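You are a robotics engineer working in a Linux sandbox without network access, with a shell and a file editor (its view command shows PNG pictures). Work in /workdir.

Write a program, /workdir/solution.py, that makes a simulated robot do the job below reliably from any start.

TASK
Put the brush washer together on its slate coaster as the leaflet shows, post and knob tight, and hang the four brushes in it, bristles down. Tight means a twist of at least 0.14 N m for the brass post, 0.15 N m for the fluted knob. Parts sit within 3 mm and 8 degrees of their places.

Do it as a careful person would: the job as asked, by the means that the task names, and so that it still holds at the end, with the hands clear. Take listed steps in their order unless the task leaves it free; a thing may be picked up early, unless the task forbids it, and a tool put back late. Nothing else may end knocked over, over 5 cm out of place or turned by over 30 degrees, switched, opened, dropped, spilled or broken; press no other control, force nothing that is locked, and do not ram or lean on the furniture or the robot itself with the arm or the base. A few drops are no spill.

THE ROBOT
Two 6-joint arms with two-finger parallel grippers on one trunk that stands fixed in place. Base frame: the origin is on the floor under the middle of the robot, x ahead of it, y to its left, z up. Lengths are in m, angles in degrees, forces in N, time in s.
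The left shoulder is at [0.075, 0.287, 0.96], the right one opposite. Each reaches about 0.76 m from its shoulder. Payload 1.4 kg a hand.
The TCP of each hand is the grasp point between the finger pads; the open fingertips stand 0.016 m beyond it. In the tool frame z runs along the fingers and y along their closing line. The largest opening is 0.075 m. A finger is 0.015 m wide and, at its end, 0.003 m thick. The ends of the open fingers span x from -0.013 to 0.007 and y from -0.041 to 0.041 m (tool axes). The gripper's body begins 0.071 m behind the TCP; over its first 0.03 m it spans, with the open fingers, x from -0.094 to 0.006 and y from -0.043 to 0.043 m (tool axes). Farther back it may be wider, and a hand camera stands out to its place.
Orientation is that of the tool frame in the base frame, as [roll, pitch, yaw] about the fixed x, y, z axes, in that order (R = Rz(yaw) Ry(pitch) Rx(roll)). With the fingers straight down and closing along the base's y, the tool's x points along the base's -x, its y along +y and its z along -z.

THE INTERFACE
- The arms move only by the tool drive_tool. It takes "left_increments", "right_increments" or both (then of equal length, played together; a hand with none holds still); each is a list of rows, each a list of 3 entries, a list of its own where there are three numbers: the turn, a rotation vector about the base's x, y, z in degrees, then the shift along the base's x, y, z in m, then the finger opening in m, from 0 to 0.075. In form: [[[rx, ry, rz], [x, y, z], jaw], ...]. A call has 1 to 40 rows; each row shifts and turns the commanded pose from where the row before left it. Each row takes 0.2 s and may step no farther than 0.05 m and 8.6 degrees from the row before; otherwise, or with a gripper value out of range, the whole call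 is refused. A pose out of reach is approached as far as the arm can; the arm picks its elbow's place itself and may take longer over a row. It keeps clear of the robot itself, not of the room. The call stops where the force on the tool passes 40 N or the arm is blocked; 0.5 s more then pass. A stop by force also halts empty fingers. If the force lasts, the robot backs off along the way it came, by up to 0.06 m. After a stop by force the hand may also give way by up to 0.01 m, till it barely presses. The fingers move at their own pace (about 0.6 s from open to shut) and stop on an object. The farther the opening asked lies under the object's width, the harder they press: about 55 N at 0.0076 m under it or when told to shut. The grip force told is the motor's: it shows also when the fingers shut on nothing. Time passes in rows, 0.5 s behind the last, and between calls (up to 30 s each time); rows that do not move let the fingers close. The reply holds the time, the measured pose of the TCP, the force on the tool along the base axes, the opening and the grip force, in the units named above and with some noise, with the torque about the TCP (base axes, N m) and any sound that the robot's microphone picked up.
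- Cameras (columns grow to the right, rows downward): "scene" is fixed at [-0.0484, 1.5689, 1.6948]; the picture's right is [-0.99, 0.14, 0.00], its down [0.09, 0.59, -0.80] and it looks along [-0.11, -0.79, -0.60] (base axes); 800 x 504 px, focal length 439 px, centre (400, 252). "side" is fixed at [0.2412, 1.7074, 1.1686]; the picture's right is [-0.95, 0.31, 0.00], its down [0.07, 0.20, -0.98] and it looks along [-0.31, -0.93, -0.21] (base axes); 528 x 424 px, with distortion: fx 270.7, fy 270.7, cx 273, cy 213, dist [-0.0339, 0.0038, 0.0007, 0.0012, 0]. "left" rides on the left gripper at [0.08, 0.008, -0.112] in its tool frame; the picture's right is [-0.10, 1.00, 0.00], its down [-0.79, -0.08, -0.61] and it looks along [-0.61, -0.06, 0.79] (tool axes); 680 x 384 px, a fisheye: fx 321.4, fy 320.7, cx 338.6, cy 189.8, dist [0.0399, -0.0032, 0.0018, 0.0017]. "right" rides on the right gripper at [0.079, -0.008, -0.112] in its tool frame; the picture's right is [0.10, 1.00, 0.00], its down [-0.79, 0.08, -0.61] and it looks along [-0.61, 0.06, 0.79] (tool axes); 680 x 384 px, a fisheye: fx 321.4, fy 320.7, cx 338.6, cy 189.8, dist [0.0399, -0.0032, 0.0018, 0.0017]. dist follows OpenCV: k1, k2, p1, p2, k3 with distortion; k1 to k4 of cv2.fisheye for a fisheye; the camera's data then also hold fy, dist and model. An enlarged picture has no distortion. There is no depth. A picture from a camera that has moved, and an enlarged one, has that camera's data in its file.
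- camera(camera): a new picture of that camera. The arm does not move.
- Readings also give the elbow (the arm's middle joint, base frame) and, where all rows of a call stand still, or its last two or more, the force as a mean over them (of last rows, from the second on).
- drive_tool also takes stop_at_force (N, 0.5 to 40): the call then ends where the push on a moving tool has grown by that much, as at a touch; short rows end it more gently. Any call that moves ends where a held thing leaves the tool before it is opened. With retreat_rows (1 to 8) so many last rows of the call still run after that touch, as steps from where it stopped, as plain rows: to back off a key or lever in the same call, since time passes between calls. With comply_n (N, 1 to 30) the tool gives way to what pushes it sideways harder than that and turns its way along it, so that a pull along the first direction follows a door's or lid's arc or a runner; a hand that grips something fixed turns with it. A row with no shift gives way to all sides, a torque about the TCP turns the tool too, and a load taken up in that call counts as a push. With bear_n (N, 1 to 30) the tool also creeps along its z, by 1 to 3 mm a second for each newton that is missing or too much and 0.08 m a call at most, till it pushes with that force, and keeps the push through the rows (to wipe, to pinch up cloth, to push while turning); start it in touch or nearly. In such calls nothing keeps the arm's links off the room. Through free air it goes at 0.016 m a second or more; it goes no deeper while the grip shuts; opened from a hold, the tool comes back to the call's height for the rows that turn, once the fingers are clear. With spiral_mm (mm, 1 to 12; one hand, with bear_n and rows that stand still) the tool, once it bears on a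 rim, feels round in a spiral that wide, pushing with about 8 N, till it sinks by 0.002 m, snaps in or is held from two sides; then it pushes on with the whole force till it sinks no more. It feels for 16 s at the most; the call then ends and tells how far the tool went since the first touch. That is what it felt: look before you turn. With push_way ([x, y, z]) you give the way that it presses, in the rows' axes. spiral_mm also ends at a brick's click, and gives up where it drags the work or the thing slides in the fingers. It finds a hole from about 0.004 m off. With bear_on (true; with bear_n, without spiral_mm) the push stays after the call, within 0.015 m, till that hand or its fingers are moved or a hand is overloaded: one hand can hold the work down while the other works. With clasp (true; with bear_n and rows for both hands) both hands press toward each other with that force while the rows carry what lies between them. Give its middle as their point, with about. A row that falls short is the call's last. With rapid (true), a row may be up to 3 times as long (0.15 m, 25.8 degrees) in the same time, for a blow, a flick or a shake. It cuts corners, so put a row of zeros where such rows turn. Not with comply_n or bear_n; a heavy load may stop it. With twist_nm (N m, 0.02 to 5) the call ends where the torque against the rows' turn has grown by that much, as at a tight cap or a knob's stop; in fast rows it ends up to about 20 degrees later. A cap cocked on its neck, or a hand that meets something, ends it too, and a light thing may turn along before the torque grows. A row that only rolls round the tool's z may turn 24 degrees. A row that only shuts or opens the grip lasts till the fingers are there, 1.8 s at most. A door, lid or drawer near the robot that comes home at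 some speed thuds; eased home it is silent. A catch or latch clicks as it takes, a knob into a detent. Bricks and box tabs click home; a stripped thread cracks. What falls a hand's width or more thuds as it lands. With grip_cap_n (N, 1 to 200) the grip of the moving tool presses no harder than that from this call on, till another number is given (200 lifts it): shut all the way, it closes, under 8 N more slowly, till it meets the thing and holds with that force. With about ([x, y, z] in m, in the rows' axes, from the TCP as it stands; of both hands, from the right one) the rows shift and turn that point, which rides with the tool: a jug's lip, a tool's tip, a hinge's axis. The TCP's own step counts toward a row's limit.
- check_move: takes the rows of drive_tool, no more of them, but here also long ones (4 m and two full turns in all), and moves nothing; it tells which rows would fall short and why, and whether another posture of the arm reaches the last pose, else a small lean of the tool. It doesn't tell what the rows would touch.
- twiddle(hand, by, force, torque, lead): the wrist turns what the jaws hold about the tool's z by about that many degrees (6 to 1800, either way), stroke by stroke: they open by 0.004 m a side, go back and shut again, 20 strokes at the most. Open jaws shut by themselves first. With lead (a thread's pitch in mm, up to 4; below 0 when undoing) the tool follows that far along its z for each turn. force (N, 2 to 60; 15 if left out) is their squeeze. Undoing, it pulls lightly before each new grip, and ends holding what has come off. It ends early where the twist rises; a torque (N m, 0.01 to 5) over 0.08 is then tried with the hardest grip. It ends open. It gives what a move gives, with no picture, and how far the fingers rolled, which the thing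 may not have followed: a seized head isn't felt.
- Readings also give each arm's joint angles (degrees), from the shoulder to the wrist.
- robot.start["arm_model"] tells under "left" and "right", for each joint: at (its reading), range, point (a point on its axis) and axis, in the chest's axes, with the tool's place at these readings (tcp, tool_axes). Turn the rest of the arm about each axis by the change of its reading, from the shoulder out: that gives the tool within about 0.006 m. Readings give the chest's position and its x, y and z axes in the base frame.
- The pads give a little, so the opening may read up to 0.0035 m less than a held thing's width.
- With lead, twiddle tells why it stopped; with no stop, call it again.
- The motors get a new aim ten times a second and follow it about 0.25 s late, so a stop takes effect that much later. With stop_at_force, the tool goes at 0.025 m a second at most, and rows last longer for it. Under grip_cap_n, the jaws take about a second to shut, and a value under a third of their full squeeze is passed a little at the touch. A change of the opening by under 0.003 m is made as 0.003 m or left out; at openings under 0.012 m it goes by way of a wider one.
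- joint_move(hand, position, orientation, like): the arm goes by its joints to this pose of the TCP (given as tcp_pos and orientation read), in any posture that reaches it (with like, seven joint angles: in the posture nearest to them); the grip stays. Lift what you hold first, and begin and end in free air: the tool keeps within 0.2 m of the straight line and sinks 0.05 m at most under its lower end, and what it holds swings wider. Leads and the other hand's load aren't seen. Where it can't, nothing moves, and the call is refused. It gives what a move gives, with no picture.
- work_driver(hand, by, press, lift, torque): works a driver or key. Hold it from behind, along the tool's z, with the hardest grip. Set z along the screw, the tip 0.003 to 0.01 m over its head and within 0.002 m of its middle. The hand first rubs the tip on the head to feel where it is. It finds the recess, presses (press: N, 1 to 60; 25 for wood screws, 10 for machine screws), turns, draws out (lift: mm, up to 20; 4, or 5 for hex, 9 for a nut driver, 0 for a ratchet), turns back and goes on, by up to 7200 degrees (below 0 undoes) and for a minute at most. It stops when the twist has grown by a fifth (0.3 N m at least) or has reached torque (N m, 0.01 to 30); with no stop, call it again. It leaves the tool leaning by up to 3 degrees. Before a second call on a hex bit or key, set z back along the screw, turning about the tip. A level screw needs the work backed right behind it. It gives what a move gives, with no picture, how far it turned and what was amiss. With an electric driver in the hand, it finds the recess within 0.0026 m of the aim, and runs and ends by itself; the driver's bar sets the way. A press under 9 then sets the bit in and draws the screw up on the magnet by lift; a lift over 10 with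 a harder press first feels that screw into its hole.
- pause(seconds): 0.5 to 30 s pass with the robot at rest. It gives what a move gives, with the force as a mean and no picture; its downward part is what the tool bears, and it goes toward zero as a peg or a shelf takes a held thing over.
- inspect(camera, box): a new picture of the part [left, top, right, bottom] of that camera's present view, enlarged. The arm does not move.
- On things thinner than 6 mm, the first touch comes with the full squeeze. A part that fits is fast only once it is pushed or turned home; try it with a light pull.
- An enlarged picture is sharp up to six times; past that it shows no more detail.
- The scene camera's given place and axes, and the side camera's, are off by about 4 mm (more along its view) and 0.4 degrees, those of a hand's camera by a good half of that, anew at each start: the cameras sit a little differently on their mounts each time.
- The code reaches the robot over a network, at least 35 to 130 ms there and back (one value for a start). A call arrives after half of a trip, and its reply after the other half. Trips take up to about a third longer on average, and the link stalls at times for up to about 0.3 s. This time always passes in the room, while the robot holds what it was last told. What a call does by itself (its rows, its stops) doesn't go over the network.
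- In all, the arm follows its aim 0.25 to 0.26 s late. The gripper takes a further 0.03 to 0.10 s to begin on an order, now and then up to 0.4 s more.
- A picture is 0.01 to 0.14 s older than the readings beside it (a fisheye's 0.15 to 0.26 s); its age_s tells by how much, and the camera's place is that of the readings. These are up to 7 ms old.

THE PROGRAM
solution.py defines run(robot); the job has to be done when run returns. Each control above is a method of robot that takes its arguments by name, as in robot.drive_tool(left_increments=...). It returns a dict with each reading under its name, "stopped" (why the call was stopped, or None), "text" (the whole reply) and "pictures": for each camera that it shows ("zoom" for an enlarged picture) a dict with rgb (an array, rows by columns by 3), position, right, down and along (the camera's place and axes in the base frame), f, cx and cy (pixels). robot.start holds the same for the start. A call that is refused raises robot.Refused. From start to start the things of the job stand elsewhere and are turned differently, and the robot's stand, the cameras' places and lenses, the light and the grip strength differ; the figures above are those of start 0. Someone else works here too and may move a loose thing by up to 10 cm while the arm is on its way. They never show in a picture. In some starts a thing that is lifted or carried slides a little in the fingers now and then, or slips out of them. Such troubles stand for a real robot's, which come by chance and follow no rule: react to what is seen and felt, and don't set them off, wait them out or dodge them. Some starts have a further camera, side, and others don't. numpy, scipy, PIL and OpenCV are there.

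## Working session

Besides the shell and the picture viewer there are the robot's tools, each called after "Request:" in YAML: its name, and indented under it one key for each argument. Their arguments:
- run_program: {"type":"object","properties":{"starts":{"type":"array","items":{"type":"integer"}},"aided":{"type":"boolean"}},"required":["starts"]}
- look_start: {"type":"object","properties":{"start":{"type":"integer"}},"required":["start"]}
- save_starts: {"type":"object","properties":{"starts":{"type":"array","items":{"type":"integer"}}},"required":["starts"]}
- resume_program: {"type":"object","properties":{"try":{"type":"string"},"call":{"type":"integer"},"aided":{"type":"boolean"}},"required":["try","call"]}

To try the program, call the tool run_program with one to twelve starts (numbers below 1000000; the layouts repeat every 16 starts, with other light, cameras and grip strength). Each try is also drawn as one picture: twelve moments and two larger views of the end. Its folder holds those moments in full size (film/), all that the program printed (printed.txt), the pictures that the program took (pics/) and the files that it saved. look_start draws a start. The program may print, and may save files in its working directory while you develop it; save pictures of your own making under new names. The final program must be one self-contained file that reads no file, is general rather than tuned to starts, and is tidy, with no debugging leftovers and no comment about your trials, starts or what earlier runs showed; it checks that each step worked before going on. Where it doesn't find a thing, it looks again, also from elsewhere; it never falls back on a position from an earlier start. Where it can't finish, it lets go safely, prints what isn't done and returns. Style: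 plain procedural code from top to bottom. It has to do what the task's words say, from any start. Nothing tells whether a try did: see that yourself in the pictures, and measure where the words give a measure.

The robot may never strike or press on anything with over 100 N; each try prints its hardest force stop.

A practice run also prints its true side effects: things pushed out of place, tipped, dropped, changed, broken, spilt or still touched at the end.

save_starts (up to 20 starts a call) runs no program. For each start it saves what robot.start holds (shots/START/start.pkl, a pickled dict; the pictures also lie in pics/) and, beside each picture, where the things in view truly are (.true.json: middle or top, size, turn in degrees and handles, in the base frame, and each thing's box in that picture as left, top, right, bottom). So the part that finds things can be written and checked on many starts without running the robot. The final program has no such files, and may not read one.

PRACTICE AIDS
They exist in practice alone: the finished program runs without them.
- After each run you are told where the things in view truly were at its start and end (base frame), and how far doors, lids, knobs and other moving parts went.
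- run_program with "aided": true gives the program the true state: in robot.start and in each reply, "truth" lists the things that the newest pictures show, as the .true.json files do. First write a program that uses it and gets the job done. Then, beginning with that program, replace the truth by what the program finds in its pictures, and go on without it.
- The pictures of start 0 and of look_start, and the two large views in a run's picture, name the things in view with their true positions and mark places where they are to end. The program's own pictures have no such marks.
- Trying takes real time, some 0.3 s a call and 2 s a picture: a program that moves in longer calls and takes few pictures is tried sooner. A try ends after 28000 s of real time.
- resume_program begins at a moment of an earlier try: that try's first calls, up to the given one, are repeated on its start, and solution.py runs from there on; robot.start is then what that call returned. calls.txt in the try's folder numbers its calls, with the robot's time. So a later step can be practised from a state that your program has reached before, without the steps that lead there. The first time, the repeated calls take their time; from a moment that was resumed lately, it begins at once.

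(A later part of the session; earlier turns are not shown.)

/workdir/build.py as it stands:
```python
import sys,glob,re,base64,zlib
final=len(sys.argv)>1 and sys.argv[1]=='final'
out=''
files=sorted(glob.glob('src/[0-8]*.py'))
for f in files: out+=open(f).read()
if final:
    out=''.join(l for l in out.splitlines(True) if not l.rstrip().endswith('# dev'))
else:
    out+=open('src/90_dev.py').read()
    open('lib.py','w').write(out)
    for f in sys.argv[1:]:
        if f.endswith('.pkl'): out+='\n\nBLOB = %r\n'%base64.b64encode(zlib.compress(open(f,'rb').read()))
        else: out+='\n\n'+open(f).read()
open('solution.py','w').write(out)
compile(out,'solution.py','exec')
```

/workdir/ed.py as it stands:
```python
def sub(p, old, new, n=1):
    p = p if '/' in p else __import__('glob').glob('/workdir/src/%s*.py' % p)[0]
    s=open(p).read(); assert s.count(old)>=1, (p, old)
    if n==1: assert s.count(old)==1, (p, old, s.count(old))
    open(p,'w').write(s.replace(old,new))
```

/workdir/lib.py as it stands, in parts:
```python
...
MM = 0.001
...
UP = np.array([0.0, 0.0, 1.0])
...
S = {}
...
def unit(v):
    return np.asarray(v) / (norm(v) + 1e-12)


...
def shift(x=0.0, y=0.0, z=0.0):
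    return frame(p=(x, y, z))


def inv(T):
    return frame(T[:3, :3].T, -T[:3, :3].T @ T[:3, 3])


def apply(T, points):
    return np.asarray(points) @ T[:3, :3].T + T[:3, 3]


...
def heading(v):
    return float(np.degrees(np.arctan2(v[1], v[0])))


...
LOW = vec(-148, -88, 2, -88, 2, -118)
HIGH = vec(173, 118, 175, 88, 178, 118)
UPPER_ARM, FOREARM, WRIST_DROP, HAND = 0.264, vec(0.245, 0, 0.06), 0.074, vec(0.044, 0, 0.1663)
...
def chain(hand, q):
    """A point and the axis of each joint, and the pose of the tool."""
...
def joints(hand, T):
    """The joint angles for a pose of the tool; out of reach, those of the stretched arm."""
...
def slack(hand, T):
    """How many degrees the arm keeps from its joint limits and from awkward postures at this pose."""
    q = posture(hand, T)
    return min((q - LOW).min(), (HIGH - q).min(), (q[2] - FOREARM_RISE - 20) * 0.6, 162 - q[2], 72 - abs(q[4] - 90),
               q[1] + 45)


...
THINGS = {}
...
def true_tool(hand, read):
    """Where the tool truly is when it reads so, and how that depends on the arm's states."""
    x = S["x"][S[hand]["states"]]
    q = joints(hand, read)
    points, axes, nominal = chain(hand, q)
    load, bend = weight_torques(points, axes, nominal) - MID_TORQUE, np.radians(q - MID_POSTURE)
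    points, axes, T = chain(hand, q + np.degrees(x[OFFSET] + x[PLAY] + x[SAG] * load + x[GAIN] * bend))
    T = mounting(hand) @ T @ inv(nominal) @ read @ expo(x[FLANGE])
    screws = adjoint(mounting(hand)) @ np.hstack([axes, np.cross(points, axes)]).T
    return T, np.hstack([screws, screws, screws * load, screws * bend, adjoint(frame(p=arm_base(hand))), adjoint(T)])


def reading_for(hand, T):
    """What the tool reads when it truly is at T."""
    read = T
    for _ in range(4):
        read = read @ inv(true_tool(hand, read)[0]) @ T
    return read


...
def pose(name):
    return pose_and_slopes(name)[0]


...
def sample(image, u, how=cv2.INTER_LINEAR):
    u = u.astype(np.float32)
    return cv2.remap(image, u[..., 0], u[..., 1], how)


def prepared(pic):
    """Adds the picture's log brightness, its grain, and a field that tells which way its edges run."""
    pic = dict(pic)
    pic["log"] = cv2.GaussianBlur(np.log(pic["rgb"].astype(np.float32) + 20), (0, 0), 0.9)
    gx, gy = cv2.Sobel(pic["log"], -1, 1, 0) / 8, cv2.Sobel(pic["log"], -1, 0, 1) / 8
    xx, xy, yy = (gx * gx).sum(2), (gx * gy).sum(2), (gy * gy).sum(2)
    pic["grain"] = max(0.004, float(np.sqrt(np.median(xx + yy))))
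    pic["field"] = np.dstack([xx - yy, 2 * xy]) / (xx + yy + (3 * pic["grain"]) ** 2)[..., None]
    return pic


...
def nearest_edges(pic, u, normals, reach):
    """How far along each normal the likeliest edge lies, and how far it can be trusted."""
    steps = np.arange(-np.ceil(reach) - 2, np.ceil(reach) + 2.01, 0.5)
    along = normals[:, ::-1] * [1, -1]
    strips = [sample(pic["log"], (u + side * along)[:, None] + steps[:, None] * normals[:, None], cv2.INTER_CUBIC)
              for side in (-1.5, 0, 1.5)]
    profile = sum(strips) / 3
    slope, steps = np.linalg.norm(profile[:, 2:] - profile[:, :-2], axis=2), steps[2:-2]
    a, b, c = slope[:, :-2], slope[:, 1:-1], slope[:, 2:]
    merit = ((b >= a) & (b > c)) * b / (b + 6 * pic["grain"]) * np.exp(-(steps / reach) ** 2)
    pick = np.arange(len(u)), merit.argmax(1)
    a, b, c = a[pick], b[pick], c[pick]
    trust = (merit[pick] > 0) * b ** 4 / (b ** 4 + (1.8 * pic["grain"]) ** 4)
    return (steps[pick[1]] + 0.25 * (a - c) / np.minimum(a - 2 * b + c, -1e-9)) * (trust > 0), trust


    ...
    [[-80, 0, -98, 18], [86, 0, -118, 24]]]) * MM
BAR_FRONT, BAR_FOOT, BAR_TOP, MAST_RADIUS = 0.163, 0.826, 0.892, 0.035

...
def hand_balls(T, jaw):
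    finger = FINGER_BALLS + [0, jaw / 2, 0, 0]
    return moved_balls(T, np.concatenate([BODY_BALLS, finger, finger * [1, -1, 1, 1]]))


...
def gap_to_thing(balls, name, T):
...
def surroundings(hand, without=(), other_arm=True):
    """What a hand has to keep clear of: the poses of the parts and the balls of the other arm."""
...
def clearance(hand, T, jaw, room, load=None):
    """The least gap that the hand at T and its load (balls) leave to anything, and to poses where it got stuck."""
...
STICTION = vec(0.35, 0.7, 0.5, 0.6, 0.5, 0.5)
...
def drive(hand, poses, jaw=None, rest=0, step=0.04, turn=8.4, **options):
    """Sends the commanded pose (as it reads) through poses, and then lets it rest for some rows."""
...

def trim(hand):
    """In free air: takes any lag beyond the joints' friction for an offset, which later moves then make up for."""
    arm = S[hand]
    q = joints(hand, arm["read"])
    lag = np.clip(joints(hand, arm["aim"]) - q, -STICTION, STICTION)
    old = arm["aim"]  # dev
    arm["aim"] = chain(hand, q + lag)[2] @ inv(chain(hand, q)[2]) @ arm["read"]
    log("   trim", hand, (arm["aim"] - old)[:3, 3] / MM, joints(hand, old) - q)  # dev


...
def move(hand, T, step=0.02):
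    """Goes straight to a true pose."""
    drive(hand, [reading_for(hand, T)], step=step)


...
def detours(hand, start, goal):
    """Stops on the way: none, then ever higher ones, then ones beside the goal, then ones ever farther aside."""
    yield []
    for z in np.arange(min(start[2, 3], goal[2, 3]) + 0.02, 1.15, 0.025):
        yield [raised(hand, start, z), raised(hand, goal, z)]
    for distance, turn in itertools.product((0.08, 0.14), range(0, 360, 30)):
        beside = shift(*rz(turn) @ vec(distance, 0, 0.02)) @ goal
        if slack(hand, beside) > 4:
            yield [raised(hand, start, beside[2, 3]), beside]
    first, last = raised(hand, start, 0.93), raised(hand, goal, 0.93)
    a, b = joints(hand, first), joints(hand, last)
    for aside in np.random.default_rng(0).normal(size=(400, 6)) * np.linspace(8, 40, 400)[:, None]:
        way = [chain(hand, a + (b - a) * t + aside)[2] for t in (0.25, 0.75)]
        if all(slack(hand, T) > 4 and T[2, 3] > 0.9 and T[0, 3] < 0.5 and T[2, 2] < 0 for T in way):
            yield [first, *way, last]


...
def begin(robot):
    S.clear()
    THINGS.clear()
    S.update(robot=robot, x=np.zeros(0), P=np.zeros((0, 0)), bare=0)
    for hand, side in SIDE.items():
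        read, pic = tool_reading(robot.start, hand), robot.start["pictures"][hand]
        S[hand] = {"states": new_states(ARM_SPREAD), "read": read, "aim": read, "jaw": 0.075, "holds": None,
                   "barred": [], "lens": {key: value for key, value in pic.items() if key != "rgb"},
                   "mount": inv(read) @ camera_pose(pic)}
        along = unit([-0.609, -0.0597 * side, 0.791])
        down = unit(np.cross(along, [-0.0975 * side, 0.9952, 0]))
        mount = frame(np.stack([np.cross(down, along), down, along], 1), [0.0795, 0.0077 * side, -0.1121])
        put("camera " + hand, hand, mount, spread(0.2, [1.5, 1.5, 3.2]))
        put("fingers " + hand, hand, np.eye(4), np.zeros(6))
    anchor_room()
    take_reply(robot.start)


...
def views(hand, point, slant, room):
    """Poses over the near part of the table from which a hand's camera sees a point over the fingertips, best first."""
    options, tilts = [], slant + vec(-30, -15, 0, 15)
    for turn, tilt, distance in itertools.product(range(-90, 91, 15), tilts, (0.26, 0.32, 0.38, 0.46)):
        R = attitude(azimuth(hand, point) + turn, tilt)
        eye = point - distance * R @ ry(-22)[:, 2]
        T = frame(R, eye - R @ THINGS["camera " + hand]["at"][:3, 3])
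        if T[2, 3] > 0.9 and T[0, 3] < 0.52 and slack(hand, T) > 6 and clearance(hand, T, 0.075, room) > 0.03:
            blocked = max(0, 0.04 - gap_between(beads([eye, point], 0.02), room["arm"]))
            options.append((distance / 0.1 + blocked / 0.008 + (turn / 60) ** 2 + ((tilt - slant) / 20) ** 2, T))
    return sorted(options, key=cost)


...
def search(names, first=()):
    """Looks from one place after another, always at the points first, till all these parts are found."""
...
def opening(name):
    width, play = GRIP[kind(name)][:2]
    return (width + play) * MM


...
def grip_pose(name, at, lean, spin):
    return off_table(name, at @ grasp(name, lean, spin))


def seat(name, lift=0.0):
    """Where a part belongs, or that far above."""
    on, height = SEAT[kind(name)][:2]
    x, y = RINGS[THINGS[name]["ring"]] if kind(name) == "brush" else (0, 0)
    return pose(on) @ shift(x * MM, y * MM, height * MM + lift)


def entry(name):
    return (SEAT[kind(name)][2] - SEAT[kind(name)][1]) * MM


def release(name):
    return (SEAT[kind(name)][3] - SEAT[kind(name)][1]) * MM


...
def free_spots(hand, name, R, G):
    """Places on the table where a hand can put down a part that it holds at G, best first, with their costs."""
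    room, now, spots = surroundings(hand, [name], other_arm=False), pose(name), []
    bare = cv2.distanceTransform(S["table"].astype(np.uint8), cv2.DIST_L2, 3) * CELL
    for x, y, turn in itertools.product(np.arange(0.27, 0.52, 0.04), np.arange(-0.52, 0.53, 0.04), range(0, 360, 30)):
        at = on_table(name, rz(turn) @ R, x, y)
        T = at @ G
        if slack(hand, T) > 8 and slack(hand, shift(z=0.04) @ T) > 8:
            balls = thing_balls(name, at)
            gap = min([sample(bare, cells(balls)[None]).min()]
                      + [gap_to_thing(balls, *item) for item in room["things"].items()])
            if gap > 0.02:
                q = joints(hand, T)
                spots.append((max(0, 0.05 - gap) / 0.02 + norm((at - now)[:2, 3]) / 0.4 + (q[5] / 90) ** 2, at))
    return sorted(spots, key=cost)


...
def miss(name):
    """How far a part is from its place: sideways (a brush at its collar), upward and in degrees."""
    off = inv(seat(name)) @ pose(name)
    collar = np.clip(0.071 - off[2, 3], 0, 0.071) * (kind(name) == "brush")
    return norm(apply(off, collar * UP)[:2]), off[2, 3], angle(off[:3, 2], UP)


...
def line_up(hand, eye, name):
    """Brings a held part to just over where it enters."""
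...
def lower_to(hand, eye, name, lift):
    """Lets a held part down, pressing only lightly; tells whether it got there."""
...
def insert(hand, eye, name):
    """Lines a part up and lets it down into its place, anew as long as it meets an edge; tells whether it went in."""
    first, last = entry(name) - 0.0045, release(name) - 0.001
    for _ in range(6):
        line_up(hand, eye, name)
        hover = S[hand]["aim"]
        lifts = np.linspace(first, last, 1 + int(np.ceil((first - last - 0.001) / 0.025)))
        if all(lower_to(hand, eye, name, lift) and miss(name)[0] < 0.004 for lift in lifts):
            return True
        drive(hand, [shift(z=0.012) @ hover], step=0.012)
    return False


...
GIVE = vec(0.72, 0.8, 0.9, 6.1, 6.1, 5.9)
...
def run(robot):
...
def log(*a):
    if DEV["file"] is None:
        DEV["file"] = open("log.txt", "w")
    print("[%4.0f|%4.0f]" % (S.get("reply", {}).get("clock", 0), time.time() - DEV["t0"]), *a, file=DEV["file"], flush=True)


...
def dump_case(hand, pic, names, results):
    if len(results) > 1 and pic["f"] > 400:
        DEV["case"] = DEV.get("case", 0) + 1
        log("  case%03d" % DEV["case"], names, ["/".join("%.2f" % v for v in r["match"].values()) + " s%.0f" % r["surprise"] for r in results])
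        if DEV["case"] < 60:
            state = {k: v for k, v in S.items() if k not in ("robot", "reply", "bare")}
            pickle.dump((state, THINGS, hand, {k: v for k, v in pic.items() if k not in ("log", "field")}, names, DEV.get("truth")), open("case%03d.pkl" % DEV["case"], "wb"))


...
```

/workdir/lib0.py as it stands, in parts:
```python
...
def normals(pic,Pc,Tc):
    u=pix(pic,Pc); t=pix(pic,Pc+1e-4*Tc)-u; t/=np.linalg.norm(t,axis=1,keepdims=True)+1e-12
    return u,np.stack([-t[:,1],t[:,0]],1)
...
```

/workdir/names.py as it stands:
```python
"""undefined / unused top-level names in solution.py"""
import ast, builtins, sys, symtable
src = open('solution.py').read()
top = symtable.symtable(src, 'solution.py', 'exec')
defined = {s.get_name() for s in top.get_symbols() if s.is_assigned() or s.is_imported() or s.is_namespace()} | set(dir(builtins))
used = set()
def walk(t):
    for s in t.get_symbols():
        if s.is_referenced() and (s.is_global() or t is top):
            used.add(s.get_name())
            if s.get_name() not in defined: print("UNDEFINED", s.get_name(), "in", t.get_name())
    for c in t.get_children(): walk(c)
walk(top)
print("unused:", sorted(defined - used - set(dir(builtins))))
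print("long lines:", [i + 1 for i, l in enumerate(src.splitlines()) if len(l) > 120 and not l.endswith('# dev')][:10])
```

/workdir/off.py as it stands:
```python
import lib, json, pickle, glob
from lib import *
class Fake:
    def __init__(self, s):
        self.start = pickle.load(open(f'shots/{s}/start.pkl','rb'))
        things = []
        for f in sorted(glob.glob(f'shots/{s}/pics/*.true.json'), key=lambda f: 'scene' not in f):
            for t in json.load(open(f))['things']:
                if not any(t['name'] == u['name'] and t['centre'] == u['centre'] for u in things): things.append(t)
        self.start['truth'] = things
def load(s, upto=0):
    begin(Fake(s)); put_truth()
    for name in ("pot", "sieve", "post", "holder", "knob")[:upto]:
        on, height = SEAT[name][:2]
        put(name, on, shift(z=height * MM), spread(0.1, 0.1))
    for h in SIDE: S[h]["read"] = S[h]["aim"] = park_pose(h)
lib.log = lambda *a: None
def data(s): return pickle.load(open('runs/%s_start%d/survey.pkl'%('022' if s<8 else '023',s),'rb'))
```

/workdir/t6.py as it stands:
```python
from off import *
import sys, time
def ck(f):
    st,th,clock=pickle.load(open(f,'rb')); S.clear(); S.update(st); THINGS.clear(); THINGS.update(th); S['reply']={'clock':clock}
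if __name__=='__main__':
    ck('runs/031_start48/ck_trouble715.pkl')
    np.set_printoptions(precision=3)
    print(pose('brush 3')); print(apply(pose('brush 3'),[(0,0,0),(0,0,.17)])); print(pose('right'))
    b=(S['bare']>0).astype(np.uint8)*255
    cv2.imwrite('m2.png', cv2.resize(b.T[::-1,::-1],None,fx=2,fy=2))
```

View /workdir/m.png

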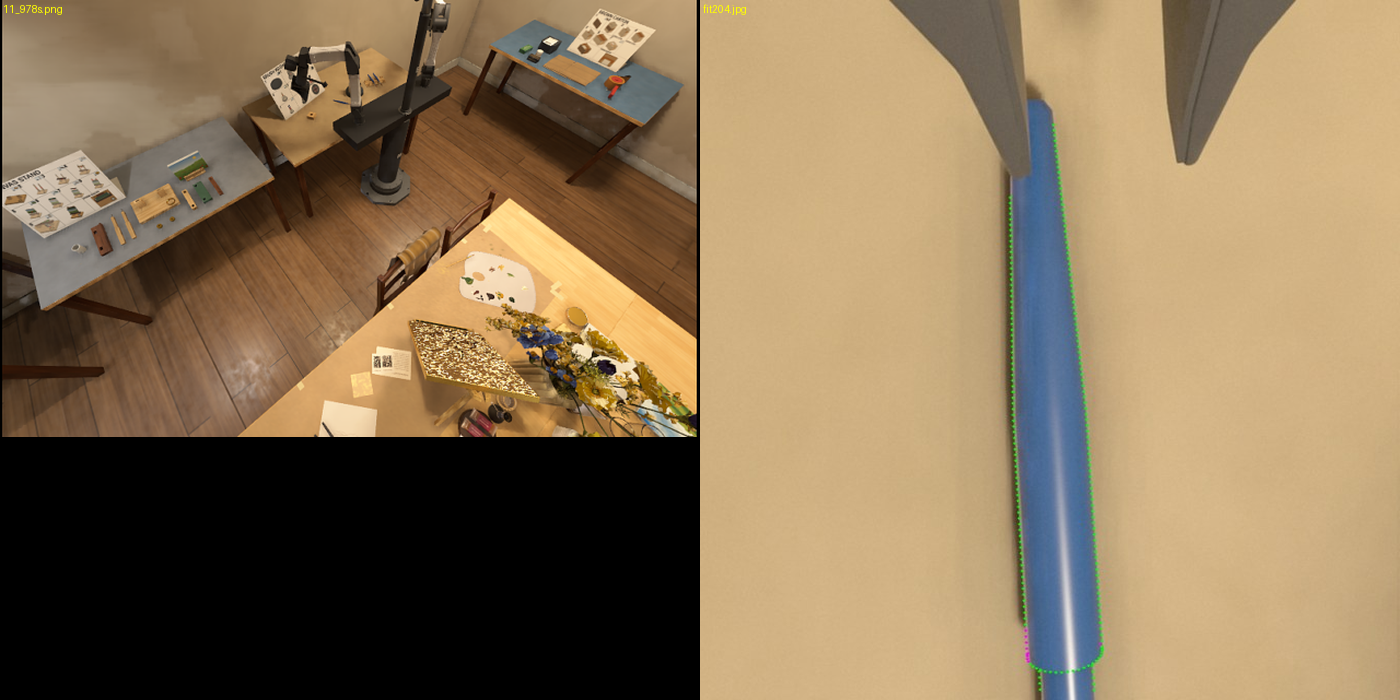

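```bash
cd /workdir && cat > _e.py <<'E'
from ed import sub
sub('40','''    """Adds the picture's log brightness, its grain, and a field that tells which way its edges run."""
    pic = dict(pic)
    pic["log"] = cv2.GaussianBlur(np.log(pic["rgb"].astype(np.float32) + 20), (0, 0), 0.9)
''','''    """Adds the picture's smoothed and log brightness, its grain, and a field that tells which way its edges run."""
    pic = dict(pic, soft=cv2.GaussianBlur(pic["rgb"].astype(np.float32) + 20, (0, 0), 0.9))
    pic["log"] = np.log(pic["soft"])
''')
sub('40','''    strips = [sample(pic["log"], (u + side * along)[:, None] + steps[:, None] * normals[:, None], cv2.INTER_CUBIC)
              for side in (-1.5, 0, 1.5)]
    profile = sum(strips) / 3
''','''    profile = sum(sample(pic["soft"], (u + side * along)[:, None] + steps[:, None] * normals[:, None], cv2.INTER_CUBIC)
                  for side in (-1.5, 0, 1.5))
    profile /= profile.mean(1, keepdims=True) + 1
''')
sub('90','("log", "field")','("log", "field", "soft")')
sub('50','''def trim(hand):''','''def bent(hand, read, change):
    """A pose (as it reads) after the joints have turned on by some degrees."""
    q = joints(hand, read)
    return chain(hand, q + change)[2] @ inv(chain(hand, q)[2]) @ read


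def trim(hand):''')
sub('50','''    q = joints(hand, arm["read"])
    lag = np.clip(joints(hand, arm["aim"]) - q, -STICTION, STICTION)
    old = arm["aim"]  # dev
    arm["aim"] = chain(hand, q + lag)[2] @ inv(chain(hand, q)[2]) @ arm["read"]
    log("   trim", hand, (arm["aim"] - old)[:3, 3] / MM, joints(hand, old) - q)  # dev
''','''    lag = joints(hand, arm["aim"]) - joints(hand, arm["read"])
    arm["aim"] = bent(hand, arm["read"], np.clip(lag, -STICTION, STICTION))
''')
sub('50','''    """Goes straight to a true pose."""
    drive(hand, [reading_for(hand, T)], step=step)
''','''    """Goes straight to a true pose, or as near it as the joints' ranges allow."""
    read = reading_for(hand, T)
    q = joints(hand, read)
    allowed = np.clip(q, LOW + [2, 2, 24, 2, 2, 2], HIGH - 2)
    drive(hand, [read if (allowed == q).all() else chain(hand, allowed)[2]], step=step)
''')
sub('70','''    q = joints(hand, read)
    points, axes, nominal = chain(hand, q)
    torques = (np.cross(apply(nominal, 0.005 * UP) - points, -push * UP) * axes).sum(1)
    return chain(hand, q + GIVE * torques)[2] @ inv(nominal) @ read
''','''    points, axes, nominal = chain(hand, joints(hand, read))
    return bent(hand, read, GIVE * (np.cross(apply(nominal, 0.005 * UP) - points, -push * UP) * axes).sum(1))
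''')
sub('60','''        if slack(hand, T) > 8 and slack(hand, shift(z=0.04) @ T) > 8:
''','''        if apply(T, -HAND)[0] < NEAR and slack(hand, T) > 8 and slack(hand, shift(z=0.04) @ T) > 8:
''')
sub('60','np.arange(0.27, 0.52, 0.04)','np.arange(0.27, NEAR, 0.04)')
sub('55','T[0, 3] < 0.52','T[0, 3] < NEAR')
sub('50','T[0, 3] < 0.5 ','T[0, 3] < NEAR ')
sub('45','''BAR_FRONT, BAR_FOOT''','''# Where it has the choice, a hand stays this side of x = NEAR, since the leaflet stands at the back of the table.
NEAR = 0.52
BAR_FRONT, BAR_FOOT''')
sub('60','''    return pose(on) @ shift(x * MM, y * MM, height * MM + lift)
''','''    return shift(*S["aside"]) @ pose(on) @ shift(x * MM, y * MM, height * MM + lift)
''')
sub('50','P=np.zeros((0, 0)), bare=0)','P=np.zeros((0, 0)), bare=0, aside=0 * UP)')
sub('62','''    """Lines a part up and lets it down into its place, anew as long as it meets an edge; tells whether it went in."""
    first, last = entry(name) - 0.0045, release(name) - 0.001
    for _ in range(6):
        line_up(hand, eye, name)
        hover = S[hand]["aim"]
        lifts = np.linspace(first, last, 1 + int(np.ceil((first - last - 0.001) / 0.025)))
        if all(lower_to(hand, eye, name, lift) and miss(name)[0] < 0.004 for lift in lifts):
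            return True
        drive(hand, [shift(z=0.012) @ hover], step=0.012)
    return False
''','''    """Lines a part up and lets it down into its place; tells whether it went in.

    A picture tells distance least well, so where the part meets an edge, it is tried a little farther and nearer.
    """
    first, last = entry(name) - 0.0045, release(name) - 0.001
    lifts = np.linspace(first, last, 1 + int(np.ceil((first - last - 0.001) / 0.025)))
    sight = unit((pose(name) - pose("camera " + eye))[:3, 3] * [1, 1, 0])
    try:
        for farther in (0, 0, 1, -1, 2, -2, 0):
            S["aside"] = farther * (0.6 if eye == hand else 3) * MM * sight
            line_up(hand, eye, name)
            hover = S[hand]["aim"]
            if all(lower_to(hand, eye, name, lift) and miss(name)[0] < 0.004 for lift in lifts):
                return True
            drive(hand, [shift(z=0.012) @ hover], step=0.012)
        return False
    finally:
        S["aside"] = 0 * UP
''')
sub('t6.py' if 0 else '90','DEV = {','DEV = {')
E
python3 _e.py; sed -i "s/S\['reply'\]={'clock':clock}/S['reply']={'clock':clock}; S.setdefault('aside',0*UP)/" t6.py; python3 build.py; python3 names.py; cat > t11.py <<'E'
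from t9 import *
for s,t in ((70,154),(71,195),(75,215)):
    f=[f for f in glob.glob('runs/033_start%d/ck_trouble*.pkl'%s) if abs(int(re.search(r'trouble(\d+)',f)[1])-t)<2][0]
    ck(f); THINGS['post']['lost']=False; at=pose('post'); print(s,at[:3,3],at[:3,2],pose('block')[:3,3])
    room=surroundings('left',['post'],other_arm=False); level = heading(at[2, :2] * -1)
    for h in (0,-20):
      THINGS['post']['higher']=h
      for lean in [*range(-145,-30,15),*range(35,150,15)]:
        T=grip_pose('post',at,lean,level+180*(lean<0))
        poses = [T, T @ shift(z=-0.03), T @ shift(z=-0.06), shift(z=0.04) @ T]
        sl=min(slack('left',P) for P in poses)
        if sl>-5: print('  ',h,lean, T[:3,2].round(2), round(sl), [round(clearance('left',P,opening('post'),room)/MM) for P in poses], {n:round(gap_to_thing(hand_balls(T,opening('post')),n,a)/MM) for n,a in room['things'].items() if n in ('block',)})
E
python3 t11.py
```

```text
unused: ['ConvexHull', '_', 'put_truth', 'restore', 'run']
long lines: [1976, 1991, 1995, 2004, 2029, 2048, 2049, 2055, 2058, 2068]
70 [0.53 0.14 0.75] [ 0.95  0.31 -0.02] [0.55 0.11 0.74]
   0 110 [ 0.31  0.1  -0.95] 12 [-1, 6, 34, 19] {'block': -1}
   0 125 [ 0.53  0.17 -0.83] 28 [-2, 3, 27, 20] {'block': -2}
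   0 140 [ 0.72  0.23 -0.66] 39 [-4, -3, 17, 22] {'block': -4}
   -20 110 [ 0.31  0.1  -0.95] 18 [-10, 6, 34, 18] {'block': -10}
   -20 125 [ 0.53  0.17 -0.83] 31 [-9, 3, 28, 18] {'block': -9}
   -20 140 [ 0.72  0.23 -0.66] 40 [-11, -3, 20, 18] {'block': -11}
71 [0.65 0.27 0.75] [ 0.65  0.76 -0.02] [0.59 0.37 0.74]
   0 140 [ 0.49  0.57 -0.66] 12 [1, 21, 41, 41] {'block': 51}
   -20 125 [ 0.36  0.42 -0.83] -3 [1, 26, 51, 41] {'block': 53}
   -20 140 [ 0.49  0.57 -0.66] 16 [1, 21, 41, 41] {'block': 54}
75 [0.51 0.27 0.78] [-0.9   0.08 -0.43] [0.52 0.25 0.74]
   0 -115 [ 0.01 -0.   -1.  ] 24 [5, 25, 51, 33] {'block': 5}
   0 -100 [ 0.27 -0.02 -0.96] 39 [9, 29, 57, 33] {'block': 9}
   0 -85 [ 0.51 -0.05 -0.86] 36 [11, 33, 62, 35] {'block': 11}
   0 -70 [ 0.71 -0.07 -0.7 ] 16 [11, 32, 53, 34] {'block': 11}
   0 -55 [ 0.87 -0.08 -0.49] 1 [-15, 0, 14, 25] {'block': 10}
   -20 -115 [ 0.01 -0.   -1.  ] 18 [-1, 26, 56, 36] {'block': -1}
   -20 -100 [ 0.27 -0.02 -0.96] 35 [-1, 28, 58, 36] {'block': -1}
   -20 -85 [ 0.51 -0.05 -0.86] 42 [0, 28, 58, 35] {'block': 0}
   -20 -70 [ 0.71 -0.07 -0.7 ] 21 [0, 28, 58, 36] {'block': 0}
   -20 -55 [ 0.87 -0.08 -0.49] 6 [-7, 8, 23, 33] {'block': -1}
```

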